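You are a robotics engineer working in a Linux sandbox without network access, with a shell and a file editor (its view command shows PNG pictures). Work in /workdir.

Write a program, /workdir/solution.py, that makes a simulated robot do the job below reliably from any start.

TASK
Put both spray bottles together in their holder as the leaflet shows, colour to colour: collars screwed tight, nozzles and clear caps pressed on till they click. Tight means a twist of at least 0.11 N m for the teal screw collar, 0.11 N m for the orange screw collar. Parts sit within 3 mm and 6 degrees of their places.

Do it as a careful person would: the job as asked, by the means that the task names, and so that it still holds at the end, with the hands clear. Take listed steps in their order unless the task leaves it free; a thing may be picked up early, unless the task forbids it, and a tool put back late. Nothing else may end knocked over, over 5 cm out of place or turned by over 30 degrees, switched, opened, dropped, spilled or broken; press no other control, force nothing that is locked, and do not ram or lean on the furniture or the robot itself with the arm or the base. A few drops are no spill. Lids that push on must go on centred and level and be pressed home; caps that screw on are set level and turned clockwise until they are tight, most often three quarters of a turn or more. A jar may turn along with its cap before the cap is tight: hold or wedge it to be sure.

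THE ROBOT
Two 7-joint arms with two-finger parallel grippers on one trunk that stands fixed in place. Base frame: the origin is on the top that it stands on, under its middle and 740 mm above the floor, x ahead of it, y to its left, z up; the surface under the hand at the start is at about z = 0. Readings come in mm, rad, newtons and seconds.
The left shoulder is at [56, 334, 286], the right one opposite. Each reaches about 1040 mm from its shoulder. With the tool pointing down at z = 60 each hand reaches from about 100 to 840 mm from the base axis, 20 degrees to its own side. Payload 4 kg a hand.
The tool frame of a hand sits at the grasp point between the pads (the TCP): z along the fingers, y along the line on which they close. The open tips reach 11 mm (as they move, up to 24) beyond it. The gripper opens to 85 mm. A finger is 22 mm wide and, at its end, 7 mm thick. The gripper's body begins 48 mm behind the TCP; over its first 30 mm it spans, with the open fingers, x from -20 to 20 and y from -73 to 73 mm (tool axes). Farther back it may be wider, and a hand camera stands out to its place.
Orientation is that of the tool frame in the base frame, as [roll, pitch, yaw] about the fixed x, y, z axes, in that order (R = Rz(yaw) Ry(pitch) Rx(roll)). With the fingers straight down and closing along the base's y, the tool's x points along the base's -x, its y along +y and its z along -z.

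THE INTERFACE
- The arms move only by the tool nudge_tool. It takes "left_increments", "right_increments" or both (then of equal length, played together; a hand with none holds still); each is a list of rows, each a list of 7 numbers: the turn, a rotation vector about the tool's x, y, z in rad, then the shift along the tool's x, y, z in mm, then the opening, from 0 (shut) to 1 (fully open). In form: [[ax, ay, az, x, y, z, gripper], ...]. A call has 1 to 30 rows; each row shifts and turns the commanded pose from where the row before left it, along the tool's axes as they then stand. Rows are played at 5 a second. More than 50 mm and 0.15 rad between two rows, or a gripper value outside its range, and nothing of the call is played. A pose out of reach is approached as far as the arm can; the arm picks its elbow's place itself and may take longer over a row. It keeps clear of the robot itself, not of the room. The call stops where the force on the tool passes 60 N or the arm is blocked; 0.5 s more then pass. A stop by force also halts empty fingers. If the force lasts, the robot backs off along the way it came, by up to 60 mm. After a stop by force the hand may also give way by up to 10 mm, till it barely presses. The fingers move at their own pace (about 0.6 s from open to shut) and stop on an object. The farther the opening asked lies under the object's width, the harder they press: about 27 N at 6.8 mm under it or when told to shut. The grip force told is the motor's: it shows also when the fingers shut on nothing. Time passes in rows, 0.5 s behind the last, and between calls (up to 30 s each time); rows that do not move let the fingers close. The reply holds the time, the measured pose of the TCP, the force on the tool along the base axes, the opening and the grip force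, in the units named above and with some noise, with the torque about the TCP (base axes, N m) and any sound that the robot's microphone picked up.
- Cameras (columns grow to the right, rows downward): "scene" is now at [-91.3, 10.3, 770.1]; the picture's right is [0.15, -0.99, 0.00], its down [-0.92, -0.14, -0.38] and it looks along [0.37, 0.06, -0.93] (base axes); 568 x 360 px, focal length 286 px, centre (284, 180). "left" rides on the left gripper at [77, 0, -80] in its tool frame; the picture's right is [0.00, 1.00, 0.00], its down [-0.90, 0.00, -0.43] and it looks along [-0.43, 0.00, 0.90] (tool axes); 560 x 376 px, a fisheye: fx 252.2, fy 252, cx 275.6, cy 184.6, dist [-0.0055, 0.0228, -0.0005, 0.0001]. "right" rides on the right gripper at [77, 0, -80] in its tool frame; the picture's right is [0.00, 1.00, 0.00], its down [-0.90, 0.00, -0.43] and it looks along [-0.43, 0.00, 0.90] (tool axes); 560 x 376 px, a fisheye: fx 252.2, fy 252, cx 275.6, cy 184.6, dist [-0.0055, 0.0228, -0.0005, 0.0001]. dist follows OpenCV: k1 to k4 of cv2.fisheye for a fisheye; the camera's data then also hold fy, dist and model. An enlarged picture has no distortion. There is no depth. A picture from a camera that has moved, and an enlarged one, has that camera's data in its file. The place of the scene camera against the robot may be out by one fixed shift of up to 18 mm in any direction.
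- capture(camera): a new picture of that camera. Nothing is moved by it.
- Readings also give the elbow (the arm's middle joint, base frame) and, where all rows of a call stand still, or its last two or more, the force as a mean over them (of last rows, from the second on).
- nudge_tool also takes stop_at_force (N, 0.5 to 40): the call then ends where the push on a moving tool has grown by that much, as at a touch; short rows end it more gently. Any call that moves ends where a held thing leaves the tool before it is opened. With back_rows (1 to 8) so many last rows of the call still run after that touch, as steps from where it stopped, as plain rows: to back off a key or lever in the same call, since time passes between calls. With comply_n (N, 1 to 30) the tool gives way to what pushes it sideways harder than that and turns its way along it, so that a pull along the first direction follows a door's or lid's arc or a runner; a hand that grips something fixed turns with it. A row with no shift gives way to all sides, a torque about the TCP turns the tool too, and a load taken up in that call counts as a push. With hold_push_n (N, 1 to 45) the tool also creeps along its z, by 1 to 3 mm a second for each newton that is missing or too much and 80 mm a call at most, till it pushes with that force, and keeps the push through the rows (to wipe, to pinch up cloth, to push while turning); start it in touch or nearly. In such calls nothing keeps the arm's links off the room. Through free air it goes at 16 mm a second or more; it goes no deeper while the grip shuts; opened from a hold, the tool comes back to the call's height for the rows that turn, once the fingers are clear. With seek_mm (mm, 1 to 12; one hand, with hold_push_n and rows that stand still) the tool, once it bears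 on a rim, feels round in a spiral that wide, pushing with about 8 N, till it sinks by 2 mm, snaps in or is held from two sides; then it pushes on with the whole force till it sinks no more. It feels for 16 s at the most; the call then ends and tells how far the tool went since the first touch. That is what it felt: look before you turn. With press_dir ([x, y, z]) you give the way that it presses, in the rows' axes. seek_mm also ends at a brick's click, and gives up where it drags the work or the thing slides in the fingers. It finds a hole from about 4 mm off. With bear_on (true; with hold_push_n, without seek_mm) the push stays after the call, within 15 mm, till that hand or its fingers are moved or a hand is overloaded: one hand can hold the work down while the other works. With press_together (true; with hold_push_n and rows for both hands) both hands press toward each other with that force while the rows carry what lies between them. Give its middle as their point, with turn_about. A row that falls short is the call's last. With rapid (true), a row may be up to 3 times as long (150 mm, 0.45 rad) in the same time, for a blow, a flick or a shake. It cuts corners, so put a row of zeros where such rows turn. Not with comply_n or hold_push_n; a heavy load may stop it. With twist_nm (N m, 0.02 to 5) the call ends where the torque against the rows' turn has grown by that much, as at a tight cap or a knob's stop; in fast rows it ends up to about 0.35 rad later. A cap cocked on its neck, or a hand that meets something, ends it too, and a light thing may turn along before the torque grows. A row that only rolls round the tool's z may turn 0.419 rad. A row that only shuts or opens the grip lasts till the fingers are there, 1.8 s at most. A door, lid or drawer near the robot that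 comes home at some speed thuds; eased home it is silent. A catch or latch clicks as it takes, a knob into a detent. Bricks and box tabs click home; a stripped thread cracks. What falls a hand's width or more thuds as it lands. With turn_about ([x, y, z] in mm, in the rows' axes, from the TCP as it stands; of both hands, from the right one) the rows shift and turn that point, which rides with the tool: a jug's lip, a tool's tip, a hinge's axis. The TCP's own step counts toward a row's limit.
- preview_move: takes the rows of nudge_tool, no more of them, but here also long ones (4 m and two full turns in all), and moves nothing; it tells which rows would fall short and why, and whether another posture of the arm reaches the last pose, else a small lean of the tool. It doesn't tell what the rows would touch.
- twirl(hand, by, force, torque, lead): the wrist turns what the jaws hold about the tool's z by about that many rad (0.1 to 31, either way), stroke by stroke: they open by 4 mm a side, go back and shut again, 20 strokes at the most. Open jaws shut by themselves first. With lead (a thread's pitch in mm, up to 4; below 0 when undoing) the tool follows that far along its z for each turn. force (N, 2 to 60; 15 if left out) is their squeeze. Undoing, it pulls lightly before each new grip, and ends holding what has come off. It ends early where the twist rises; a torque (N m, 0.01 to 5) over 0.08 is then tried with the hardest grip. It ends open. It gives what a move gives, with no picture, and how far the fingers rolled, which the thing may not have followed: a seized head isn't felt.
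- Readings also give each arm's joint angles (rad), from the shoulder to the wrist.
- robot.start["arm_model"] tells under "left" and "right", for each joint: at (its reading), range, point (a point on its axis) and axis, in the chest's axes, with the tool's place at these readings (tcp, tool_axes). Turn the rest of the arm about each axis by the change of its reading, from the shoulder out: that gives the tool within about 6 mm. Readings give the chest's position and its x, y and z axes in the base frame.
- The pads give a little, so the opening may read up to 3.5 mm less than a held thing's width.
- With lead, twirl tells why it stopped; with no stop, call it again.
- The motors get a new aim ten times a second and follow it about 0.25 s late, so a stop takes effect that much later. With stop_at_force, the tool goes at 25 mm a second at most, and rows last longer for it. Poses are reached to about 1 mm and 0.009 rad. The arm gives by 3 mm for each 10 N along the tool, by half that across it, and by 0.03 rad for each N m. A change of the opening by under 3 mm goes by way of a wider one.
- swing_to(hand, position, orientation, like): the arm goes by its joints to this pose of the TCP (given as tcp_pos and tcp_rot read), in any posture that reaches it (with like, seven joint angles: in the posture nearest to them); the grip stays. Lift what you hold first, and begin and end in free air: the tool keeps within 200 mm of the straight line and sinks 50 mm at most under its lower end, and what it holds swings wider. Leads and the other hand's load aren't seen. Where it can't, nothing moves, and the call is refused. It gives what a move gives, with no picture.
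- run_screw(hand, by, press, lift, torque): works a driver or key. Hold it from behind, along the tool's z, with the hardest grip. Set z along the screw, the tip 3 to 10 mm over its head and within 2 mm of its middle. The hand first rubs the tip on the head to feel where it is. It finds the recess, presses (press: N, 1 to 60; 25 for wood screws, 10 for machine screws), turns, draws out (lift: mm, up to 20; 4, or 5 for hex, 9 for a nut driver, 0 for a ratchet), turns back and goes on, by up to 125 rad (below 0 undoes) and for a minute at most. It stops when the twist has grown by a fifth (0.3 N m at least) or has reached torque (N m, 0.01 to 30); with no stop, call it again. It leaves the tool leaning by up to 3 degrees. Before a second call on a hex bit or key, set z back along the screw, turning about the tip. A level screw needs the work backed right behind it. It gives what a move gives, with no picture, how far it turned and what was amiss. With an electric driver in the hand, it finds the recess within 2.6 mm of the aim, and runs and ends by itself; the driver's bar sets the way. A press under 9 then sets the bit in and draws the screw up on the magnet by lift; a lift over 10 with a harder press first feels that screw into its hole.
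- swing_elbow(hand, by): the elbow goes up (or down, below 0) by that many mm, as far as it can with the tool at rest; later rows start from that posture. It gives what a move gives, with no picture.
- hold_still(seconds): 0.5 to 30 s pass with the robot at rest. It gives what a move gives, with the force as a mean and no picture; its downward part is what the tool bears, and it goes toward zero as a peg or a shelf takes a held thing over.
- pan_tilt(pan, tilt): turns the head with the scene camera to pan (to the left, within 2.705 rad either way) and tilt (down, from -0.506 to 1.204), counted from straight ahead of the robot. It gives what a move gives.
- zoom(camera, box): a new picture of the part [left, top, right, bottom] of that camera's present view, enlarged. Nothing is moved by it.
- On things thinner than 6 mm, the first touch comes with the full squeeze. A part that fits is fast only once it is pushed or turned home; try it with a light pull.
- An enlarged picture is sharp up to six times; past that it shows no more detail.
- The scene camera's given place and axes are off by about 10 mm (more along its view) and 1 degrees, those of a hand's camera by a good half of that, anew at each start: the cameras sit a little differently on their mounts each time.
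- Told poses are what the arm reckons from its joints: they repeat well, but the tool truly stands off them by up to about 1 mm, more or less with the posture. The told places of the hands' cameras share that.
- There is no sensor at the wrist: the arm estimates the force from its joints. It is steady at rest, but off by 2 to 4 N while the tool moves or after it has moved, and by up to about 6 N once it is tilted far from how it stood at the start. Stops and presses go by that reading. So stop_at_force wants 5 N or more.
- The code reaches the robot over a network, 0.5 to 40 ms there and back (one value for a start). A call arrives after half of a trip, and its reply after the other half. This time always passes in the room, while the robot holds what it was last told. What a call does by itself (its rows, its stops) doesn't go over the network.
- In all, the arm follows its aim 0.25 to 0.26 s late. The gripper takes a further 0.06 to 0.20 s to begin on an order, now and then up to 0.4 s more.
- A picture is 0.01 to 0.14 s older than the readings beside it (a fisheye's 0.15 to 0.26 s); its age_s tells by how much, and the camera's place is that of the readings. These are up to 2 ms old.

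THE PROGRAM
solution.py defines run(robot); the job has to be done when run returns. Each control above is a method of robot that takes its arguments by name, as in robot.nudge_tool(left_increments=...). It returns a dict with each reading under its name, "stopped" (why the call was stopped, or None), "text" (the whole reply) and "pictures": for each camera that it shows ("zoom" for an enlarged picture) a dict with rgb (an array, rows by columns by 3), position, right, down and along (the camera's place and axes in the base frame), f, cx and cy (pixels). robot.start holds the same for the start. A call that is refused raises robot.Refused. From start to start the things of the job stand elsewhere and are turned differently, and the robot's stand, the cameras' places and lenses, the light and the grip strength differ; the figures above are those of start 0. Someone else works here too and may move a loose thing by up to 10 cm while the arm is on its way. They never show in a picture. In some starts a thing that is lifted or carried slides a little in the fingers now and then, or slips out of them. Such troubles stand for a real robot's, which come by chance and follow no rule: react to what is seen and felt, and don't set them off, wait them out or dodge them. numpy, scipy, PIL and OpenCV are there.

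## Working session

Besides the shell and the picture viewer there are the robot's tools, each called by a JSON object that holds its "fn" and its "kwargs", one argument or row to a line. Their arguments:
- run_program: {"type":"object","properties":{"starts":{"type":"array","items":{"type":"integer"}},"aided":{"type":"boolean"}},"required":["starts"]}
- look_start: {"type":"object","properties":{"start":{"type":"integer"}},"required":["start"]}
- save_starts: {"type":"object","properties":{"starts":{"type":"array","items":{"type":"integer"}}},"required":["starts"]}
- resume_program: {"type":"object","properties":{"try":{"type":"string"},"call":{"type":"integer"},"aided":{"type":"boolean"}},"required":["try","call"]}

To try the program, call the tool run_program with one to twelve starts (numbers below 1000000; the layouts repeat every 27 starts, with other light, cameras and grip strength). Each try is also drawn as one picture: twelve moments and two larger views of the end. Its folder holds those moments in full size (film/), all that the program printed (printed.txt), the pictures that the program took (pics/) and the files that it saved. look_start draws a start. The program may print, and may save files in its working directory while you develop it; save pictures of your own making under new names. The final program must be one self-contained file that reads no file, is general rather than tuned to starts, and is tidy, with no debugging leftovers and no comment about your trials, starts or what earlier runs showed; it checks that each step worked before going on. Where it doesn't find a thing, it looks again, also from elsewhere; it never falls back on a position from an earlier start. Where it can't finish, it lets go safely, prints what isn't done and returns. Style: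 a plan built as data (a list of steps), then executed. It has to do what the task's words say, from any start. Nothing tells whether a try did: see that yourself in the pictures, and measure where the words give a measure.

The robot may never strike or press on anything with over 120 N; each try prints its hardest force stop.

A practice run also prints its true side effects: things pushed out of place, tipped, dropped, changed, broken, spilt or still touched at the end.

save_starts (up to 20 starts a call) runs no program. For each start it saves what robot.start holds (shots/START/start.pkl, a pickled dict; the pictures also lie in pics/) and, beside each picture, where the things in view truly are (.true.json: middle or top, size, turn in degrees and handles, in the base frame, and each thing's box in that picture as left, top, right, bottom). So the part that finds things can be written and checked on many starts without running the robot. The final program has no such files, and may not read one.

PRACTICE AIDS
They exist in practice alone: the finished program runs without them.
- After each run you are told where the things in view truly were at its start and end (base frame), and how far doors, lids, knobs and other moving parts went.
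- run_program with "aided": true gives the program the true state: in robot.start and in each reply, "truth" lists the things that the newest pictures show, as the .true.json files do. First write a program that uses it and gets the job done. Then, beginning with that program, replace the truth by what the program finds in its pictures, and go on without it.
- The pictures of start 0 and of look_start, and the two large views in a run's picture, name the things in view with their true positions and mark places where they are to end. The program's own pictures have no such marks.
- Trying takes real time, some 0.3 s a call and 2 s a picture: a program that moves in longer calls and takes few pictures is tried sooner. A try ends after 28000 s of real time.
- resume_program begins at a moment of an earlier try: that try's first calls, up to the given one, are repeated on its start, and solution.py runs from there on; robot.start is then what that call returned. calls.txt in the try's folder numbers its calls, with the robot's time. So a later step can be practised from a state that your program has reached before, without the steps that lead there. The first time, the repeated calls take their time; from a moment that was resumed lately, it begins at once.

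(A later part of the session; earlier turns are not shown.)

```bash
cd /workdir && ls && ls src dev && wc -l src/*.py && cat src/a_head.py src/b_shapes.py
```

```text
build.sh
dev
last.sh
lg.sh
pics
runs
shots
solution.py
src
start0
tmp
tools_montage.py
tools_truth.py
dev:
cal1.py
cal2.py
dbg.py
e1.py
e10.py
e11.py
e12.py
e13.py
e14.py
e2.py
e3.py
e4.py
e5.py
e6.py
e7.py
e8.py
e9.py
inhand.py
kin0.py
lib0.py
mkres.py
pics.py
sub.py
t0.py
t1.py
t10.py
t11.py
t12.py
t13.py
t14.py
t15.py
t2.py
t3.py
t4.py
t5.py
t6.py
t7.py
t8.py
t9.py

src:
a_head.py
b_shapes.py
c_vision.py
d_scene.py
e_arm.py
f_grasp.py
g_job.py
   59 src/a_head.py
  102 src/b_shapes.py
  248 src/c_vision.py
  155 src/d_scene.py
  243 src/e_arm.py
  150 src/f_grasp.py
  538 src/g_job.py
 1495 total
"""Puts two spray bottles together in their holder. Lengths are in mm, in the base frame."""
from dataclasses import dataclass
from functools import lru_cache
from itertools import product

import cv2
import numpy as np
from scipy.optimize import least_squares
from scipy.spatial.transform import Rotation

UP = np.array([0.0, 0.0, 1.0])


def unit(v):
    return v / np.maximum(np.linalg.norm(v, axis=-1, keepdims=True), 1e-9)


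def turn(rotation_vector):
    return Rotation.from_rotvec(rotation_vector).as_matrix()


def upright(axis):
    """The shortest turn that takes the vertical to that axis."""
    return Rotation.align_vectors([axis], [UP])[0].as_matrix()


def heading(degrees):
    return np.array([np.cos(np.radians(degrees)), np.sin(np.radians(degrees)), 0.0])


def angle(a, b):
    return np.degrees(np.arccos(np.clip(unit(a) @ unit(b), -1, 1)))


def gap(a, b):
    """Distance between two points as seen from above."""
    return np.linalg.norm((np.asarray(a)[..., :2] - np.asarray(b)[..., :2]), axis=-1)


@dataclass
class Pose:
    """Where a round part is: its middle, and its axis from foot to top."""
    middle: np.ndarray
    axis: np.ndarray
    score: float = 0.0

    @property
    def tilt(self):
        return angle(self.axis, UP)

    def out_of(self, position, axes):
        """This pose, given in a tool's frame, in the base frame."""
        return Pose(position + axes @ self.middle, axes @ self.axis, self.score)

    def into(self, position, axes):
        """This pose in a tool's frame."""
        return Pose(axes.T @ (self.middle - position), axes.T @ self.axis, self.score)


# ---------------------------------------------------------------- the parts

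COLOURS = ("teal", "orange")


class Shape:
    """A solid of revolution: its section and its sharp rims, as (radius, height over the foot)."""

    def __init__(self, section, rims, clear=False):
        self.section = np.array(section, float)
        self.radius, self.height = self.section.max(0)
        self.rims = np.array(rims, float)
        self.clear = clear
        self.spacing = (self.radius + self.height / 4) / 14
        solid = np.zeros((int(self.height * 10) + 20, int(self.radius * 10) + 10), np.uint8)
        cv2.fillPoly(solid, [np.round(self.section * 10 + [0, 10]).astype(np.int32)], 1)
        self.solid = cv2.erode(solid, np.ones((5, 5), np.uint8)) > 0

    def drop(self, axis):
        """How far its lowest point lies under its middle."""
        flat = np.sqrt(max(1 - axis[2] ** 2, 0))
        return (self.section[:, 0] * flat - (self.section[:, 1] - self.height / 2) * axis[2]).max()

    def standing(self, place, z):
        """Its pose when it stands upright at that place with its foot at height z."""
        return Pose(np.array([place[0], place[1], z + self.height / 2]), UP)

    def hidden(self, points, eye):
        """Which points the solid itself hides from the eye (both in its own axes)."""
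        steps = 0.5 + np.linspace(0, 1, 40) ** 2 * np.hypot(self.height, 2 * self.radius)
        along = points[:, None] + unit(eye - points)[:, None] * steps[:, None]
        rows = np.clip(along[..., 2] * 10 + 10.5, 0, self.solid.shape[0] - 1).astype(int)
        columns = np.minimum(np.hypot(along[..., 0], along[..., 1]) * 10 + 0.5, self.solid.shape[1] - 1)
        return self.solid[rows, columns.astype(int)].any(1)

    def edges(self, pose, eye):
        """Points on the rims and on the outline that the eye sees, and the edges' directions there."""
        foot = pose.middle - pose.axis * self.height / 2
        high = (eye - foot) @ pose.axis
        out = eye - foot - high * pose.axis + 1e-6
        wide = np.linalg.norm(out)
        axes = np.array([out / wide, np.cross(pose.axis, out / wide), pose.axis])
        sides = np.diff(self.section, axis=0)
        points, ways = [], []
        for k, (r, z) in enumerate(np.r_[self.rims, self.section[1:-1]]):
            a = np.linspace(0, 2 * np.pi, max(12, int(2 * np.pi * r / self.spacing)), endpoint=False)
            if k >= len(self.rims):  # a soft corner shows only where it is the outline
                if r == 0 or (self.rims == (r, z)).all(1).any():
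                    continue
                facing = [dz * (wide * np.cos(a) - r) > dr * (high - z) for dr, dz in sides[k - len(self.rims):][:2]]
                a = a[facing[0] != facing[1]]
            points.append(np.c_[r * np.cos(a), r * np.sin(a), np.full_like(a, z)])
            ways.append(np.c_[-np.sin(a), np.cos(a), np.zeros_like(a)])
        for k, ((r, z), (dr, dz)) in enumerate(zip(self.section, sides)):
            cosine = (r + dr / dz * (high - z)) / wide if dz > 0 else 1
            if abs(cosine) < 0.98:
                sine = np.sqrt(1 - cosine ** 2)
                count = int(np.ceil(dz * max(wide / np.hypot(wide, high), 0.3) / self.spacing))
                for outward in np.array([[cosine, sine, 0], [cosine, -sine, 0]]):
                    way = outward * dr + UP * dz
                    points.append(outward * r + UP * z + way * (np.arange(count)[:, None] + 0.5) / count)
                    ways.append(np.tile(unit(way), (count, 1)))
        points, ways = np.concatenate(points), np.concatenate(ways)
        seen = np.ones(len(points), bool) if self.clear else ~self.hidden(points, np.array([wide, 0, high]))
        return foot + points[seen] @ axes, ways[seen] @ axes


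BOTTLE = Shape([(0, 0), (15.5, 0), (17, 1.3), (17, 76), (15.8, 81.8), (12.5, 85), (9.2, 86), (9.2, 98), (6.8, 98),
                (6.8, 84), (0, 84)], [(17.1, 35), (17.1, 62.5), (9.2, 98), (6.8, 98)])
PUMP = Shape([(0, 0), (1.25, 0), (1.25, 55), (4.75, 63), (4.75, 88), (9, 88), (9, 90), (6, 90), (6, 101),
              (5.2, 102), (1.9, 102), (1.9, 110), (0, 110)], [(6, 101), (1.9, 110)])
PUMP_TOP = Shape([(0, 0), (9, 0), (9, 2), (6, 2), (6, 13), (5.2, 14), (1.9, 14), (1.9, 22), (0, 22)],
                 [(6, 13), (1.9, 22)])
COLLAR = Shape([(10, 0), (13.8, 0), (13.9, 15), (12.8, 16), (9.4, 16), (9.4, 22), (6.7, 22), (6.7, 14), (10, 14)],
               [(10, 0), (13.9, 15), (9.4, 22), (6.7, 22)])
NOZZLE = Shape([(2.9, 0), (7.4, 0), (7.4, 12), (6.5, 13), (0, 13), (0, 7), (2.9, 7)],
               [(2.9, 0), (7.4, 0), (7.4, 12), (6.5, 13)])
SPRAY_HEAD = Shape([(0, 0), (13.8, 0), (13.9, 15), (12.8, 16), (9.4, 16), (9.4, 22), (6, 22), (6, 26.5), (7.4, 26.5),
                    (7.4, 38.5), (6.5, 39.5), (0, 39.5)], [(13.9, 15), (9.4, 22), (7.4, 38.5), (6.5, 39.5)])
CAP = Shape([(0, 26.7), (9.8, 26.7), (9.8, 0), (12.4, 0), (12.4, 27.6), (11, 30), (0, 30)],
            [(9.8, 0), (12.4, 0), (11, 30)], clear=True)
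RING = Shape([(19.35, 0), (26, 0)], [(19.35, 0), (26, 0)], clear=True)


@dataclass(frozen=True)
class Kind:
    """A sort of part. It is gripped where it is so wide, within band; from above, the fingertips go down to tips."""
    name: str
    shape: Shape
    tint: str
    width: float = 0.0
    band: tuple = (0, 0)
    tips: float = 0.0


BOTTLES = {colour: Kind(f"{colour} bottle", BOTTLE, colour, 34, (30, 76), 56) for colour in COLOURS}
COLLARS = {colour: Kind(f"{colour} collar", COLLAR, colour, 27.8, (0, 15), 2.5) for colour in COLOURS}
CAPS = Kind("cap", CAP, "pale", 24.8, (0, 27), 11)
NOZZLES = Kind("nozzle", NOZZLE, "dark", 14.8, (0, 12), 2.5)
PUMPS = Kind("pump", PUMP, "pale", 12, (90, 101), 92)
KINDS = [*BOTTLES.values(), *COLLARS.values(), CAPS, NOZZLES]
```

```bash
cd /workdir && cat src/c_vision.py
```

```text
# ---------------------------------------------------------------- pictures

class View:
    """An enlarged picture with its camera; mount is that camera's shift and turn from its told place."""

    def __init__(self, picture, mount=np.zeros(6)):
        self.rgb = picture["rgb"]
        self.told = np.array(picture["position"]), np.array([picture[k] for k in ("right", "down", "along")]).T
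        self.f = picture["f"]
        self.centre = np.array([picture["cx"], picture["cy"]]) - 0.5
        self.size = np.array(self.rgb.shape[1::-1])
        self.blurred, self.tints = {}, {}
        self.remount(mount)

    def remount(self, mount):
        eye, axes = self.told
        self.eye, self.axes = eye + axes @ mount[:3], axes @ turn(mount[3:])

    def project(self, points):
        seen = (points - self.eye) @ self.axes
        return self.centre + self.f * seen[..., :2] / np.maximum(seen[..., 2:], 1)

    def on_level(self, pixels, z):
        """The points at height z that these pixels show."""
        flat = (pixels - self.centre) / self.f
        rays = flat @ self.axes[:, :2].T + self.axes[:, 2]
        return self.eye + rays * (z - self.eye[2]) / rays[..., 2:]

    def scale(self, point):
        """Pixels for each mm at that point."""
        return self.f / max((point - self.eye) @ self.axes[:, 2], 1)

    def shows(self, pixels, margin=0):
        return ((pixels >= margin) & (pixels <= self.size - 1 - margin)).all(-1)

    def tones(self, blur):
        """The blurred picture on a log scale, so that an edge counts the same in light and shade."""
        blur = round(max(blur, 0.7) * 3) / 3
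        if blur not in self.blurred:
            self.blurred[blur] = cv2.GaussianBlur(np.log(self.rgb.astype(np.float32) + 25), (0, 0), blur)
        return self.blurred[blur]

    def tint(self, name):
        """How much each pixel has that tint, from 0 to 1. Dark and pale count against the surroundings."""
        if name not in self.tints:
            red, green, blue = cv2.split(cv2.GaussianBlur(self.rgb.astype(np.float32), (0, 0), 1) + 4)
            if name == "teal":
                share = (np.minimum(green, 1.2 * blue) - red) / green * 4 - 1
            elif name == "orange":
                share = np.minimum(0.68 - green / red, 0.52 - blue / red) * 7
            else:
                level = blue if name == "pale" else np.maximum(red, blue)
                shrink = 1 / max(self.scale(self.on_level(self.size / 2, 0)), 1)
                small = cv2.resize(level.clip(0, 255).astype(np.uint8), None, fx=shrink, fy=shrink)
                around = cv2.resize(cv2.medianBlur(small, 71 if name == "pale" else 45), tuple(self.size)) + 1.0
                if name == "pale":
                    grey = (np.minimum(red, blue) / np.maximum(red, blue) - 0.55) * 6
                    share = np.minimum((level / around - 1.05) * 5, grey)
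                else:
                    share = np.minimum((0.88 - level / around) * 3.5, 2 - np.abs(red - blue) / around * 6)
            self.tints[name] = share.clip(0, 1).astype(np.float32)
        return self.tints[name]

    def cover(self, shape, pose, grow=0.0):
        """The pixels that a part covers, with so many mm round it."""
        hull = cv2.convexHull(self.project(shape.edges(pose, self.eye)[0]).astype(np.int32))
        mask = cv2.fillConvexPoly(np.zeros(self.rgb.shape[:2], np.uint8), hull, 1)
        return cv2.polylines(mask, [hull], True, 1, int(2 * grow * self.scale(pose.middle)) + 1) > 0

    def trace(self, shape, pose, keep=None):
        """The part's edges in this picture: points, their pixels and the normals there."""
        points, ways = shape.edges(pose, self.eye)
        if keep:
            points, ways = points[keep(points)], ways[keep(points)]
        pixels = self.project(points)
        return points, pixels, unit(self.project(points + 0.1 * ways) - pixels)[:, ::-1] * [1, -1]

    def probe(self, pixels, normals, reach):
        """Seeks an edge within reach of each pixel along its normal: how far off it is, and how sure (0 to 1)."""
        step = max(reach / 8, 0.6)
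        offsets = np.arange(-12, 13) * step
        tones = self.tones(step)
        lines = [(pixels + normals[:, ::-1] * [side, -side])[:, None] + normals[:, None] * offsets[:, None]
                 for side in (-2 * step, 2 * step)]
        left, right = (cv2.remap(tones, line.astype(np.float32), None, cv2.INTER_LINEAR,
                                 borderMode=cv2.BORDER_REPLICATE) for line in lines)
        mean = (left + right) / 2
        across = np.linalg.norm(mean[:, 4:] - mean[:, :-4], axis=2)
        clean = np.maximum(across - np.linalg.norm(left - right, axis=2)[:, 2:-2], 0)
        sure = (clean ** 2 / (clean ** 2 + 0.06 ** 2))[:, 1:-1]
        before, at, after = across[:, :-2], across[:, 1:-1], across[:, 2:]
        peak = offsets[3:-3] + step * np.clip((after - before) / np.maximum(4 * at - 2 * (before + after), 1e-6), -1, 1)
        sure = sure * ((at >= before) & (at > after))
        best = np.arange(len(pixels)), (sure * at ** 0.3 * np.exp(-(peak / reach) ** 2)).argmax(1)
        return peak[best], sure[best] * self.shows(pixels, 3)


def support(shape, pose, views, keep=None):
    """The share of the part's edges that the pictures show where they should be."""
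    found = []
    for view in views:
        _, pixels, normals = view.trace(shape, pose, keep)
        slack = max(0.4 * view.scale(pose.middle), 1.0)
        if len(pixels):
            off, sure = view.probe(pixels, normals, 1.5 * slack)
            found.extend(sure * np.exp(-0.5 * (off / slack) ** 2))
    return np.sum(found) / (len(found) + 10)


def fit(shape, guess, views, play, axes=np.eye(3), reach=2.5, keep=None):
    """Moves a guessed pose till the part's edges lie on those in the pictures.

    play is how far the guess may be out, along (mm) and about (rad) the given axes."""
    change, pose = np.zeros(6), guess
    for wide in np.r_[np.geomspace(reach, 0.6, 6), 0.6, 0.6]:
        normal, pull = np.diag(1 / np.square(play)), -change / np.square(play)
        for view in views:
            points, pixels, normals = view.trace(shape, pose, keep)
            if not len(points):
                continue
            scale = view.scale(pose.middle)
            reach_px = max(wide * scale, 1.5)
            off, sure = view.probe(pixels, normals, reach_px)
            moves = [np.tile(a, (len(points), 1)) for a in axes.T] + [np.cross(a, points - pose.middle) for a in axes.T]
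            slopes = np.array([((view.project(points + 0.01 * m) - pixels) * normals).sum(1) * 100 for m in moves])
            weights = sure / (1 + (2 * off / reach_px) ** 2) ** 2 / reach_px ** 2
            normal += slopes * weights @ slopes.T
            pull += slopes @ (weights * off)
        change += np.linalg.solve(normal, pull)
        pose = Pose(guess.middle + axes @ change[:3], turn(axes @ change[3:]) @ guess.axis)
    pose.score = support(shape, pose, views, keep)
    return pose


def slide(shape, guesses, view, reach, keep=None):
    """Shifts each guess level, by up to reach, to where its edges match the picture best. The best come first."""
    middle = guesses[0].middle
    scale = view.scale(middle)
    step = max(1.0, shape.spacing * 0.7 * scale)
    far = int(reach * scale / step) + 1
    half = far + int((np.hypot(shape.height / 2, shape.radius) * 1.4 + gap([g.middle for g in guesses], middle).max())
                     * scale / step) + 3
    corner = view.project(middle) - half * step
    patch = cv2.warpAffine(view.tones(step * 0.7), np.c_[np.eye(2) * step, corner], (2 * half + 1,) * 2,
                           flags=cv2.INTER_LINEAR | cv2.WARP_INVERSE_MAP, borderValue=(np.nan,) * 3)
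    down, right = np.gradient(patch, axis=(0, 1))
    slopes = np.array([np.linalg.norm(right * np.cos(a) + down * np.sin(a), axis=2) for a in np.arange(8) * np.pi / 8])
    clean = np.fmax(slopes - np.roll(slopes, 4, axis=0), 0)
    maps = clean / (clean + 0.06)
    moved = []
    for guess in guesses:
        _, pixels, normals = view.trace(shape, guess, keep)
        bins = np.round(np.arctan2(normals[:, 1], normals[:, 0]) * 8 / np.pi).astype(int) % 8
        total = np.zeros((2 * far + 1,) * 2)
        for k, (u, v) in zip(bins, np.clip(np.round((pixels - corner) / step).astype(int), far, 2 * half - far)):
            total += maps[k, v - far:v + far + 1, u - far:u + far + 1]
        shift = (np.array(np.unravel_index(total.argmax(), total.shape))[::-1] - far) * step
        moved.append(Pose(view.on_level(view.project(guess.middle) + shift, guess.middle[2]), guess.axis,
                          total.max() / (len(bins) + 10)))
    return sorted(moved, key=lambda pose: -pose.score)


def spots(view, kind, least=0.12):
    """The pixels where a patch of the kind's tint and size stands out, the clearest first."""
    size = kind.shape.radius * view.scale(view.on_level(view.size / 2, 0))
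    shrink = min(4 / size, 1)
    tint = cv2.resize(view.tint(kind.tint), None, fx=shrink, fy=shrink, interpolation=cv2.INTER_AREA)
    size *= shrink
    stands_out = cv2.GaussianBlur(tint, (0, 0), 0.7 * size) - cv2.GaussianBlur(tint, (0, 0), 2 * size)
    rows, columns = np.nonzero((stands_out == cv2.dilate(stands_out, np.ones((7, 7)))) & (stands_out > least))
    order = np.argsort(-stands_out[rows, columns])
    return (np.c_[columns, rows][order] + 0.5) / shrink


def contrast(kind, pose, view):
    """How much more of the kind's tint lies inside its outline than just outside."""
    inside = view.cover(kind.shape, pose)
    outside = view.cover(kind.shape, pose, 5) & ~view.cover(kind.shape, pose, 1)
    tint = view.tint(kind.tint)
    return tint[inside].sum() / (inside.sum() + 1) - tint[outside].sum() / (outside.sum() + 1)


def lies(kind, view, pixel, ground):
    """The likeliest ways in which a part of that kind may stand or lie at this pixel, the best first."""
    shape = kind.shape
    long = shape.height > 4 * shape.radius
    axes = [UP, -UP] + [heading(a) for a in np.arange(0, 360, 7.5 if long else 15)]
    if not long:
        axes += [unit(UP + 0.45 * heading(a)) for a in range(0, 360, 45)]
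    guesses = []
    for axis in axes:
        floor = ground(view.on_level(pixel, 5 + shape.drop(axis)))
        guesses.append(Pose(view.on_level(pixel, floor + shape.drop(axis)), axis))
    slid = slide(shape, guesses, view, 4 + 0.35 * shape.height)
    tried = slid[:3] + [pose for pose in slid[3:] if abs(pose.axis[2]) == 1]
    tried += [Pose(slid[0].middle, -slid[0].axis)]
    poses = [fit(shape, pose, [view], [3, 3, 1.5, 0.1, 0.1, 0.1], reach=1.5 * shape.spacing + 1) for pose in tried]
    return sorted(poses, key=lambda pose: -pose.score)


def identify(kind, views, point, ground):
    """How the part at that point rests, from pictures taken from different sides."""
    shape = kind.shape
    guesses = [pose for view in views for pose in lies(kind, view, view.project(point), ground)]
    guesses.append(Pose(guesses[0].middle, -guesses[0].axis))
    poses = [fit(shape, guess, views, [3, 3, 3, 0.15, 0.15, 0.15], reach=2) for guess in guesses]
    pose = max(poses, key=lambda pose: pose.score * (1.03 if pose.tilt < 5 else 1))
    axis = np.sign(pose.axis[2]) * UP if abs(pose.axis[2]) > 0.995 else pose.axis
    axis = unit(axis * [1, 1, 0]) if abs(axis[2]) < 0.05 else axis
    level = ground(pose.middle) + shape.drop(axis)
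    if abs(axis[2]) in (0, 1) and abs(level - pose.middle[2]) < 3.5:
        play = [2, 2, 0.01, 1e-4, 1e-4, 0.05]
        pose = fit(shape, Pose(np.r_[pose.middle[:2], level], axis), views, play, reach=1.5)
    return pose


def ring_edges(view, guess, reach):
    """Finds a ring of the holder near a guess: its pose, the pixels on its edges and their radii."""
    nearer = [Pose(guess + (view.eye - guess) * share, UP) for share in np.linspace(-0.135, 0.135, 7)]
    ring = max((fit(RING, pose, [view], [3, 3, 25, 0.02, 0.02, 0.02], upright(unit(view.eye - pose.middle)))
                for pose in slide(RING, nearer, view, reach)[:3]), key=lambda pose: pose.score)
    points, pixels, normals = view.trace(RING, ring)
    radii = np.linalg.norm(points - ring.middle, axis=1)
    off, sure = view.probe(pixels, normals, max(0.6 * view.scale(guess), 1.5))
    good = (sure > 0.6) & (np.abs(off) < max(0.4 * view.scale(guess), 1))
    ring = Pose(view.on_level(view.project(ring.middle), guess[2]), UP, ring.score)
    return ring, (pixels + normals * off[:, None])[good], radii[good]


def calibrate(sightings, rings, ring_play):
    """The camera's mount, and the places of the rings, that explain all sightings (view, ring, pixels, radii).

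    An arm's told place drifts a little with its height, so the rings may seem to drift too."""
    lowest = min(view.told[0][2] for view, *_ in sightings)

    def misses(values):
        found = [values[:3] / 12, values[3:6] / 0.015, values[6:10] / ring_play, values[10:] / 0.01]
        for view, k, pixels, radii in sightings:
            view.remount(values[:6])
            middle = rings[k][:2] + values[6 + 2 * k:][:2] + values[10:] * (view.told[0][2] - lowest)
            found.append((gap(view.on_level(pixels, HOLDER_TOP), middle) - radii) / 1.5)
        return np.concatenate(found)

    solved = least_squares(misses, np.zeros(12), x_scale=[1] * 3 + [0.003] * 3 + [1] * 4 + [0.003] * 2)
    miss = 1.5 * misses(solved.x)[12:].std()
    return solved.x[:6], rings + np.c_[solved.x[6:10].reshape(2, 2), [0, 0]], miss
```

```bash
cd /workdir && cat src/d_scene.py
```

```text
# ---------------------------------------------------------------- the work place

BOARD_TOP, HOLDER_TOP, STAND_TOP = 9.0, 37.0, 101.0
CLEAR_HEIGHT = 180.0


@dataclass(eq=False)
class Thing:
    """A part and its pose. One that sits on a stand or on a bottle shows only above the height perch."""
    kind: Kind
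    pose: Pose
    merit: float = 1.0
    perch: float = 0.0
    stack: str = ""

    def shows(self, points):
        return points[:, 2] > self.perch - 0.5 if self.perch else np.ones(len(points), bool)


class Frame:
    """Axes set by the holder's two rings: ahead, across to the left, and up."""

    def __init__(self, rings):
        across = unit(rings[0] - rings[1])
        across = across * np.sign(across[1])
        self.axes = np.array([np.cross(across, UP), across, UP]).T
        self.origin = rings.mean(0) * [1, 1, 0]

    def point(self, ahead, across, z):
        return self.origin + self.axes @ [ahead, across, z]

    def measure(self, points):
        return np.moveaxis((points - self.origin) @ self.axes, -1, 0)


class Scene:
    """The board with its pump stands, the holder, and what has been seen on and round them."""

    def __init__(self, rings):
        self.board = self.holder = Frame(rings)
        self.rings = dict(zip(COLOURS, rings))
        self.stands = [self.board.point(75, side * 250, STAND_TOP) for side in (1, -1)]
        self.loose = [Thing(PUMPS, PUMP.standing(stand, STAND_TOP - 88), 1, STAND_TOP) for stand in self.stands]
        self.built, self.shunned = [], []

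    def place_holder(self, rings):
        """Notes where the holder is now; what stands in it has gone along."""
        for colour, ring in zip(COLOURS, rings):
            for thing in self.built:
                if thing.stack == colour:
                    thing.pose.middle += ring - self.rings[colour]
            self.rings[colour] = ring
        self.holder = Frame(rings)

    def ground(self, points, margin=0.0):
        """The height of the table, the board or the holder under these points, or within margin of them."""
        level = 0.0
        for frame, middle, deep, wide, top in ((self.board, 75, 155, 360, BOARD_TOP), (self.holder, 0, 43, 96, 19),
                                               (self.holder, 0, 33, 86, HOLDER_TOP)):
            ahead, across, _ = frame.measure(points)
            level = np.where((np.abs(ahead - middle) < deep + margin) & (np.abs(across) < wide + margin), top, level)
        return level

    def from_wall(self, points):
        return self.board.measure(points)[1] + 620

    def within(self, points):
        """Which points are in front of the leaflet, off the wall and away from the robot's own columns."""
        ahead, across, z = self.board.measure(points)
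        free = (self.from_wall(points) > 30) & ((ahead < 240 + 0.2 * z) | (np.abs(across) > 330) | (z > 290))
        for column, radius in (((60, 330), 50), ((60, -330), 50), ((0, 0), 62)):
            free &= gap(points, column) > radius
        return free

    def room(self, points, margin, but=()):
        """How high the lowest of these points stays over whatever is under it or within margin of that."""
        level = self.ground(points, margin)
        for stand in self.stands:
            distance = gap(points, stand) - margin
            level = np.maximum(level, np.where(distance < 10, STAND_TOP, np.where(distance < 17, 16, 0)))
        for thing in self.loose + self.built:
            if thing in but:
                continue
            shape, pose = thing.kind.shape, thing.pose
            lean = np.linalg.norm(pose.axis[:2])
            way = heading(np.degrees(np.arctan2(pose.axis[1], pose.axis[0])))
            along, aside = np.abs((points - pose.middle) @ np.array([way, [-way[1], way[0], 0]]).T).T
            beyond = np.maximum(along - shape.height / 2 * lean, 0) / (shape.radius * abs(pose.axis[2]) + margin + 0.01)
            under = np.hypot(beyond, aside / (shape.radius + margin)) < 1
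            level = np.maximum(level, under * (pose.middle[2] + shape.drop(-pose.axis)))
        return (points[:, 2] - level).min()

    def open_places(self):
        """Places on the board, those with the most space round them first."""
        places = np.array([self.board.point(ahead, across, BOARD_TOP)
                           for ahead in range(-30, 151, 20) for across in range(-210, 211, 20)])
        edge = [self.holder.point(ahead, across, 0) for ahead in (-40, 40) for across in range(-90, 91, 30)]
        space = [gap(places, point) for point in edge + self.shunned] + [gap(places, stand) - 35 for stand in self.stands]
        space += [gap(places, thing.pose.middle) - thing.kind.shape.height / 2 for thing in self.loose]
        space = np.min(space, axis=0) * (self.ground(places) == BOARD_TOP)
        return places[np.argsort(-np.minimum(space, 75) + 0.05 * gap(places, self.board.origin))][:(space > 30).sum()]

    def scan(self, view, kinds=KINDS):
        """Notes the loose parts that a picture shows. Bigger parts come first and claim their pixels."""
        claimed = np.zeros(view.rgb.shape[:2], bool)
        known = [(RING, Pose(ring, UP)) for ring in self.rings.values()]
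        known += [(PUMP_TOP, PUMP_TOP.standing(stand, STAND_TOP)) for stand in self.stands]
        for shape, pose in known + [(thing.kind.shape, thing.pose) for thing in self.built]:
            claimed |= view.cover(shape, pose, 2)
        found = []
        for kind in kinds:
            for pixel in spots(view, kind)[:12]:
                column, row = pixel.astype(int)
                point = view.on_level(pixel, 15)
                if claimed[row, column] or point[0] < 0 or not self.within(point):
                    continue
                pose = lies(kind, view, pixel, self.ground)[0]
                merit = pose.score * contrast(kind, pose, view)
                if merit > 0.2 and pose.score > 0.4:
                    found.append(Thing(kind, pose, merit))
                    claimed |= view.cover(kind.shape, pose, 1)
        for thing in found:
            self.note(thing)
        return found

    def note(self, thing):
        """Adds a loose part, in place of an earlier sighting of it."""
        self.forget(thing)
        self.loose.append(thing)

    def forget(self, thing):
        self.loose = [other for other in self.loose if other.kind is not thing.kind
                      or gap(other.pose.middle, thing.pose.middle) > 6 + thing.kind.shape.radius]


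def find_rings(views):
    """The holder's two rings in pictures of the table, as (view, place) for each colour; None if they are not there."""
    found = {colour: [] for colour in COLOURS}
    for colour, candidates in found.items():
        for view in views:
            for pixel in spots(view, Kind("ring", RING, colour), 0.05)[:8]:
                ring = ring_edges(view, view.on_level(pixel, HOLDER_TOP), 26)[0]
                if ring.score > 0.45:
                    candidates.append((view, ring))
    pairs = [(a, b) for a in found["teal"] for b in found["orange"] if abs(gap(a[1].middle, b[1].middle) - 90) < 8]
    best = max(pairs, key=lambda pair: pair[0][1].score + pair[1][1].score, default=None)
    return best and [(view, ring.middle) for view, ring in best]


def sight(view, k, place, reach):
    """One ring in one picture, as calibrate takes it; an empty list if it does not show."""
    ring, pixels, radii = ring_edges(view, place, reach)
    return [(view, k, pixels, radii)] if ring.score > 0.45 else []
```

```bash
cd /workdir && cat src/e_arm.py src/f_grasp.py
```

```text
# ---------------------------------------------------------------- the arms

UPPER_ARM, FOREARM, HAND_LENGTH = 421.0, 314.5, 309.5
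FULL_OPENING = 85.0
ROLL = 0.22  # rad for each row; in a faster roll the elbow swings out to help the wrist
LENS = np.array([77.0, 0.0, -80.0])
LENS_AXES = np.array([[0, 1, 0], [-0.9024, 0, -0.4309], [-0.4309, 0, 0.9024]]).T
PARKING = {"left": (np.array([260.0, 560.0, 400.0]), 50), "right": (np.array([330.0, -350.0, 430.0]), 0)}


class Trouble(Exception):
    """Something did not go as it should; the step may be tried again."""


@lru_cache(maxsize=4096)
def tool_axes(yaw, pitch=0.0):
    """Fingers down, the camera toward the heading yaw; pitch swings the fingers toward the camera's side."""
    return Rotation.from_euler("ZXY", [yaw, 180, pitch], degrees=True).as_matrix()


def fingertips(opening):
    """How far the fingertips stand past the TCP."""
    return np.interp(opening, [26, 34, 51, 70, 85], [24, 23, 20.7, 16, 10.8])


@lru_cache(maxsize=None)
def hand_points(opening=FULL_OPENING, shut=0.0):
    """Points on the hand and wrist, in the tool frame, for fingers that move between two openings."""
    points = [(x, side * (opening / 2 + y), fingertips(shut) - back)
              for back, thick in ((0, 8), (8, 14), (22, 19), (37, 24), (55, 28))
              for x, side, y in product((-11, 0, 11), (-1, 1), (0, thick / 2, thick))]
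    knuckles, camera = ((-20, 20), (-73, 73), (-78, -48)), ((60, 94), (-15, 15), (-100, -66))
    plug, module = ((-53, -29), (-15, 15), (-110, -70)), ((32, 77), (-46, 46), (-160, -120))
    for box in (knuckles, camera, plug, module):
        points += product(*(np.linspace(low, high, int((high - low) / 18) + 2) for low, high in box))
    points += [heading(a) * (40 if z > -120 else 46) + UP * z for a in range(0, 360, 30) for z in range(-80, -330, -40)]
    return np.array(points)


class Arm:
    def __init__(self, robot, name, readings):
        self.robot, self.name, self.readings = robot, name, readings
        self.side = 1 if name == "left" else -1
        self.shoulder = np.array([60.0, 330.0 * self.side, 286.0])
        self.mount = np.zeros(6)
        self.aim = self.place()
        self.opening = float(self.read("width"))
        self.load, self.load_width = None, 0.0
        self.parked = self.at_rest = False
        self.sounds = []

    def read(self, what):
        return np.array(self.readings[f"{self.name}_{what}"], float)

    def place(self):
        return self.read("tcp_pos"), Rotation.from_euler("xyz", self.read("tcp_rot")).as_matrix()

    def holds(self):
        return self.load is not None and abs(self.read("width") + 1 - self.load_width) < 4.5

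    def load_pose(self):
        return self.load.pose.out_of(*self.place())

    def outward(self, point):
        """The heading from the shoulder to a point."""
        return np.degrees(np.arctan2(point[1] - self.shoulder[1], point[0] - self.shoulder[0]))

    def postures(self, position, axes):
        """The joint angles for this tool pose with the elbow up and no joint near its end, the straightest wrist first."""
        wrist = position - HAND_LENGTH * axes[:, 2] - self.shoulder
        span, pan = np.linalg.norm(wrist), np.arctan2(wrist[1], wrist[0])
        if not 258 < span < 715 or abs(pan) > 2.0:
            return []
        bend = np.arccos((span ** 2 - UPPER_ARM ** 2 - FOREARM ** 2) / (2 * UPPER_ARM * FOREARM))
        lean = np.arccos(wrist[2] / span) - np.arcsin(FOREARM * np.sin(bend) / span)
        rest = (turn(UP * pan) @ turn([0, lean + bend, 0])).T @ axes * [-1, -1, 1]
        found = []
        for sign in (1, -1) if rest[0, 2] >= 0 else (-1, 1):
            roll = np.arctan2(sign * rest[1, 2], sign * rest[0, 2])
            nod = sign * np.arccos(np.clip(rest[2, 2], -1, 1))
            spin = np.arctan2(sign * rest[2, 1], -sign * rest[2, 0])
            if abs(roll) < 2.2 and abs(nod) < 1.9 and abs(spin) < 2.7:
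                found.append(np.array([-self.side * pan, lean, 0, bend, self.side * roll, nod, self.side * spin]))
        return found

    def posture(self, position, axes, onward):
        """Joint angles for this tool pose from which the hand can go straight to the position onward, or None."""
        ends = self.postures(onward, axes)
        return next((joints for joints in self.postures(position, axes)
                     if any(np.abs(joints - end).max() < 1.2 for end in ends)), None)

    def tool_at(self, joints):
        """Where the tool is at these joint angles."""
        model = self.readings["arm_model"][self.name]
        position, axes = np.array(model["tcp"]), np.array(model["tool_axes"]).T
        for point, axis, change in reversed(list(zip(model["point"], model["axis"], joints - model["at"]))):
            turned = turn(np.array(axis) * change)
            position, axes = point + turned @ (position - point), turned @ axes
        return position + self.readings["chest position"], axes

    def elbow(self, joints):
        return self.shoulder + turn(-self.side * joints[0] * UP) @ turn([0, joints[1], 0]) @ UP * UPPER_ARM

    def lifted(self, position, axes, load=None):
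        """The place straight over this one where the hand and its load are clear of all that stands on the board."""
        lowest = (hand_points() @ axes[2]).min()
        if load:
            lowest = min(lowest, load.pose.middle @ axes[2] - load.kind.shape.drop(axes @ load.pose.axis))
        return np.r_[position[:2], CLEAR_HEIGHT - lowest]

    def reaches(self, scene, position, axes, load=None):
        """Whether the hand can come down to this pose, clear of the room and of the other, parked arm."""
        points = position + hand_points() @ axes.T
        other = PARKING["right" if self.side > 0 else "left"][0]
        if not (scene.within(points).all() and gap(points, other).min() > 135
                and gap(points, self.shoulder * [1, -1, 1]).min() > 170):
            return False
        above = self.lifted(position, axes, load)
        postures = self.posture(position, axes, above), self.posture(above, axes, position)
        return all(joints is not None and scene.from_wall(self.elbow(joints)) > 125 for joints in postures)

    def call(self, control, **arguments):
        reply = getattr(self.robot, control)(**arguments)
        self.readings.update(reply)
        self.sounds += [line for line in reply["text"].splitlines() if line.startswith("heard") and "thud" not in line]
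        self.parked = self.at_rest = False
        return reply

    def arrive(self, reply, position, axes, may_stop=False):
        short = reply["stopped"] or "out of reach" in reply["text"]
        self.aim = self.place() if short else (position, axes)
        if self.load and not self.holds():
            raise Trouble(f"the {self.load.kind.name} has left the fingers")
        if short and not (may_stop and reply["stopped"]):
            raise Trouble(f"the {self.name} arm fell short ({reply['stopped'] or 'out of reach'})")
        return bool(short)

    def dip(self, joints):
        """How far the hand or its load would sink under the clear height on a swing to these joint angles."""
        way = [self.tool_at(between) for between in np.linspace(self.read("joint angles"), joints, 15)]
        return max(self.lifted(position, axes, self.load)[2] - position[2] for position, axes in way)

    def swing(self, position, axes, onward=None):
        """Goes by the joints, as high up as that needs; failing that, by way of a point above with the fingers down."""
        start = self.aim[0]
        for turned, over in product((axes, tool_axes(self.outward(position))), (0, 40, 80, 120, 170)):
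            place = position + UP * over
            joints = self.posture(place, turned, position if onward is None else onward) if turned is axes \
                else self.posture(place, turned, place)
            if joints is None:
                continue
            if self.dip(joints) > 12 and self.aim[0][2] < start[2] + over - 5:
                self.move(start + UP * over)
            if self.dip(joints) > 12:
                continue
            try:
                reply = self.call("swing_to", hand=self.name, position=place.tolist(), like=joints.tolist(),
                                  orientation=Rotation.from_matrix(turned).as_euler("xyz").tolist())
            except self.robot.Refused:
                continue
            self.arrive(reply, place, turned)
            if over or turned is not axes:
                self.move(position, axes)
            return
        raise Trouble(f"the {self.name} arm has no way there")

    def move(self, position=None, axes=None, step=30.0, rest=0, **feel):
        """Goes in a straight line, then rests for so many rows. With a way to feel, tells whether that stopped it."""
        start, first = self.aim
        position = start if position is None else position
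        axes = first if axes is None else axes
        spin = Rotation.from_matrix(first.T @ axes).as_rotvec()
        shift = position - start
        only_rolls = np.abs(np.r_[shift, spin[:2]]).max() < 1e-6
        count = int(max(np.linalg.norm(shift) / step, np.linalg.norm(spin) / (ROLL if only_rolls else 0.14))) + 1
        rows = [[*spin / count, *(first @ turn(spin * k / count)).T @ shift / count] for k in range(count)]
        return self.play(rows + [[0] * 6] * rest, position, axes, **feel)

    def shift(self, by, **how):
        return self.move(self.aim[0] + by, **how)

    def play(self, rows, position, axes, **feel):
        rows = [[float(value) for value in (*row, np.clip(self.opening / FULL_OPENING, 0, 1))] for row in rows]
        for k in range(0, len(rows), 30):
            reply = self.call("nudge_tool", **{f"{self.name}_increments": rows[k:k + 30]}, **feel)
            if self.arrive(reply, position, axes, may_stop=bool(feel)):
                return True
        return False

    def steer(self, position, axes=None):
        """Goes to a pose and makes up for a miss that is more than the slack in the joints."""
        self.move(position, axes)
        self.settle()
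        axes, reached = self.aim[1], self.place()
        if np.linalg.norm(reached[0] - position) > 1 or np.abs(reached[1] - axes).max() > 0.015:
            self.aim = reached
            self.move(position, axes)
            self.settle()

    def settle(self):
        if not self.at_rest:
            self.move(rest=1)
            self.at_rest = True

    def press(self, force, depth):
        """Creeps ahead, by about depth at the most, till it pushes with that force; tells whether a click was heard."""
        heard = len(self.sounds)
        self.play([[0] * 6] * min(int(4 * depth / force) + 8, 30), *self.aim, hold_push_n=force)
        self.aim = self.place()[0], self.aim[1]
        return len(self.sounds) > heard

    def grip(self, opening):
        self.opening = opening
        self.play([[0] * 6], *self.aim)

    def let_go(self, spare=12.0):
        width, self.load = self.read("width"), None
        self.grip(float(width + spare))

    def rise(self, aside=0.0):
        above = self.lifted(*self.aim, self.load) + aside
        if above[2] > self.aim[0][2] + 1:
            self.move(above)

    def park(self):
        if not self.parked:
            position, yaw = PARKING[self.name]
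            self.rise()
            self.swing(position, tool_axes(yaw))
            self.parked = True

    def look(self, point, half):
        """An enlarged picture that reaches half mm round a point."""
        self.settle()
        position, axes = self.place()
        seen = (axes @ LENS_AXES).T @ (point - position - axes @ LENS)
        pixel = np.array([275.6, 184.6]) + 252 * unit(seen[:2]) * np.arccos(unit(seen)[2])
        reach = 252 * np.arctan(half / np.linalg.norm(seen))
        pixel = np.clip(pixel, reach, np.array([560, 376]) - reach)
        box = np.r_[pixel - reach, pixel + reach].clip(0, [560, 376, 560, 376])
        return View(self.robot.zoom(camera=self.name, box=box.tolist())["pictures"]["zoom"], self.mount)


# ---------------------------------------------------------------- choosing grasps

PITCHES = (0, 10, -10, 20, -20, 30, -30, 38, -38, 45, -45, 52, -52)
SET_DOWN, TO_LIE = 50.0, 150.0


@dataclass
class Grasp:
    arm: Arm
    position: np.ndarray
    axes: np.ndarray
    opening: float
    width: float
    cost: float


def lean(held):
    """The pitch of the tool at which a held part is upright."""
    return np.degrees(np.arctan2(held.axis[0], -held.axis[2]))


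def fit_to_mount(load):
    """Whether a part that is held like this can go straight onto the stack."""
    return angle(load.pose.axis, -UP) < (60 if load.kind is PUMPS else 7)


def ways_down(load, width):
    """How the hand can set a part down, best first, as (cost, pitch, the TCP's height over the ground).

    It is best left upright, else lying, and must neither fall far nor topple."""
    shape, held = load.kind.shape, load.pose
    hand = hand_points(width + 12, width)
    steady = 0 if shape is PUMP else 0.35 * np.degrees(np.arctan2(2 * shape.radius, shape.height))
    level = [round(lean(held) + quarter) for quarter in (-180, -90, 0, 90, 180)]
    ways = []
    for pitch in [pitch for pitch in level if abs(pitch) < 60] + list(range(-60, 61, 6)):
        axes = tool_axes(0, pitch)
        tilt = angle(axes @ held.axis, UP)
        quarters = round(tilt / 90)
        off = abs(tilt - 90 * quarters)
        if off < (18 if quarters == 1 else steady):
            touching = shape.drop(axes @ held.axis) - axes[2] @ held.middle
            fall = max(1.5 - (hand @ axes[2]).min() - touching, 0)
            if fall < (6.5 if shape.height < 50 else 1):
                ways.append((TO_LIE * quarters + 3 * fall + off + 0.1 * abs(pitch), pitch, touching + fall))
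    return sorted(ways)


def approaches(thing):
    """The ways in which the tool may be turned to grip a part, as (cost, axes, width, heights on the part to aim at)."""
    kind, pose = thing.kind, thing.pose
    along_band = np.linspace(kind.band[0] + 3, kind.band[1] + 1, 5)
    if abs(pose.axis[2]) > 0.5:
        frame = upright(pose.axis * np.sign(pose.axis[2]))
        heights = [kind.tips + 11] if pose.axis[2] > 0 else along_band - 4
        return [(0.6 * abs(pitch), frame @ tool_axes(yaw, pitch), kind.width, heights)
                for yaw in range(0, 360, 15) for pitch in PITCHES]
    yaw = np.degrees(np.arctan2(pose.axis[1], pose.axis[0]))
    ways = [(0.3 * abs(pitch), tool_axes(yaw + flip, pitch), kind.width, along_band)
            for flip in (0, 180) for pitch in PITCHES]
    if kind.shape.height < 50:
        ways += [(20 + 0.3 * abs(pitch), tool_axes(yaw + flip, pitch), kind.shape.height, [kind.shape.height / 2])
                 for flip in (90, 270) for pitch in PITCHES[:7]]
    return ways


def between_pads(kind, held, width):
    """How many mm of the part's flank, or of its end past the middle, the pads get hold of."""
    if abs(held.axis[1]) > 0.7:
        contact = held.middle + UP * np.arange(-2, 8, 0.5)[:, None]
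    else:
        contact = held.middle + held.axis * (np.arange(*kind.band, 0.5) + 0.25 - kind.shape.height / 2)[:, None]
    back = fingertips(width) - contact[:, 2]
    return 0.5 * ((np.abs(contact[:, 0]) < 10) & (back > 0) & (back < 37)).sum()


def choose_grasp(scene, arms, thing, failed=()):
    """The grasp with which a part gets onto the stack soonest and with the most room; None if there is none."""
    kind, pose = thing.kind, thing.pose
    options = []
    for arm, (cost, axes, width, heights) in product(arms, approaches(thing)):
        cost += 0.04 * angle(axes[:, 0], heading(arm.outward(pose.middle))) + 0.02 * gap(pose.middle, arm.shoulder)
        cost += 5 * arm.parked + 40 * sum(angle(axes[:, 0], tried[:, 0]) < 20 for tried in failed)
        options.append((cost, arm, axes, width, heights))
    best = None
    for least, arm, axes, width, heights in sorted(options, key=lambda option: option[0]):
        direct = fit_to_mount(Thing(kind, Pose(pose.middle, axes.T @ pose.axis)))
        least += 0 if direct else SET_DOWN
        for height, aside in product(heights, (0, 5, -5)):
            if best and least + 2 * abs(aside) >= best.cost:
                continue
            aimed = pose.middle + pose.axis * (height - kind.shape.height / 2) + axes @ [aside, 0, 11 - fingertips(width)]
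            if not arm.reaches(scene, aimed + 5 * UP, axes):
                continue
            for spare, margin, narrow in ((17, 8, 0), (12, 4, 10), (7, 1.5, 25)):
                hand = aimed + hand_points(width + spare, width) @ axes.T
                position = aimed + UP * max(1.5 - scene.room(hand, margin, [thing]), 0)
                load = Thing(kind, pose.into(position, axes))
                hold = between_pads(kind, load.pose, width)
                if hold < 5.5:
                    continue
                ways = [(0,)] if direct else ways_down(load, width)
                cost = least + 2 * abs(aside) + narrow + 4 * max(9 - hold, 0) + (ways[0][0] if ways else np.inf)
                cost += direct * 2 * (position - aimed)[2]
                if cost < (best.cost if best else np.inf):
                    best = Grasp(arm, position, axes, width + spare, width, cost)
    return best


def choose_stand(scene, arm):
    """A free stand for a held pump: the tool's position and axes, and the pump in it. None if there is no such."""
    taken = scene.shunned + [thing.pose.middle for thing in scene.loose if thing.perch]
    for stand, rel in product(scene.stands, (0, 60, -60, 120, -120)):
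        if arm.load.kind is PUMPS and fit_to_mount(arm.load) and all(gap(stand, place) > 20 for place in taken):
            thing = Thing(PUMPS, PUMP.standing(stand, STAND_TOP - 88), 2.0, STAND_TOP)
            axes = tool_axes(arm.outward(stand) + rel, round(lean(arm.load.pose)))
            position = thing.pose.middle - axes @ arm.load.pose.middle
            if arm.reaches(scene, position, axes, arm.load):
                return position, axes, thing
    return None


def choose_resting_place(scene, arms, arm):
    """Where to set a held part down so that it can be gripped better: the tool's position and axes, and the part."""
    shape = arm.load.kind.shape
    hand = hand_points(arm.load_width + 14, arm.load_width)
    places = scene.open_places()
    for cost, pitch, height in ways_down(arm.load, arm.load_width)[:4]:
        best, tried = None, 0
        for place, rel in product(places[:40:2], (0, 45, -45, 90, -90, 135, -135, 180)):
            axes = tool_axes(arm.outward(place) + rel, pitch)
            position = place + UP * height - axes @ arm.load.pose.middle * [1, 1, 0]
            if not arm.reaches(scene, position, axes, arm.load) or scene.room(position + hand @ axes.T, 10) < 1.4:
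                continue
            axis = axes @ arm.load.pose.axis
            axis = np.sign(axis[2]) * UP if abs(axis[2]) > 0.7 else unit(axis * [1, 1, 0])
            thing = Thing(arm.load.kind, Pose(place + UP * shape.drop(axis), axis), 2.0)
            if scene.room(thing.pose.middle + np.outer([-0.5, 0, 0.5], axis * [1, 1, 0]) * shape.height, 25) < 0:
                continue
            after = choose_grasp(scene, arms, thing)
            tried += 1
            if after and (not best or after.cost < best[0]):
                best = after.cost, position, axes, thing
            if best and (best[0] < max(cost, TO_LIE) or tried > 6):
                return best[1:]
        if best:
            return best[1:]
    raise Trouble(f"there is no room to set the {arm.load.kind.name} down")
```

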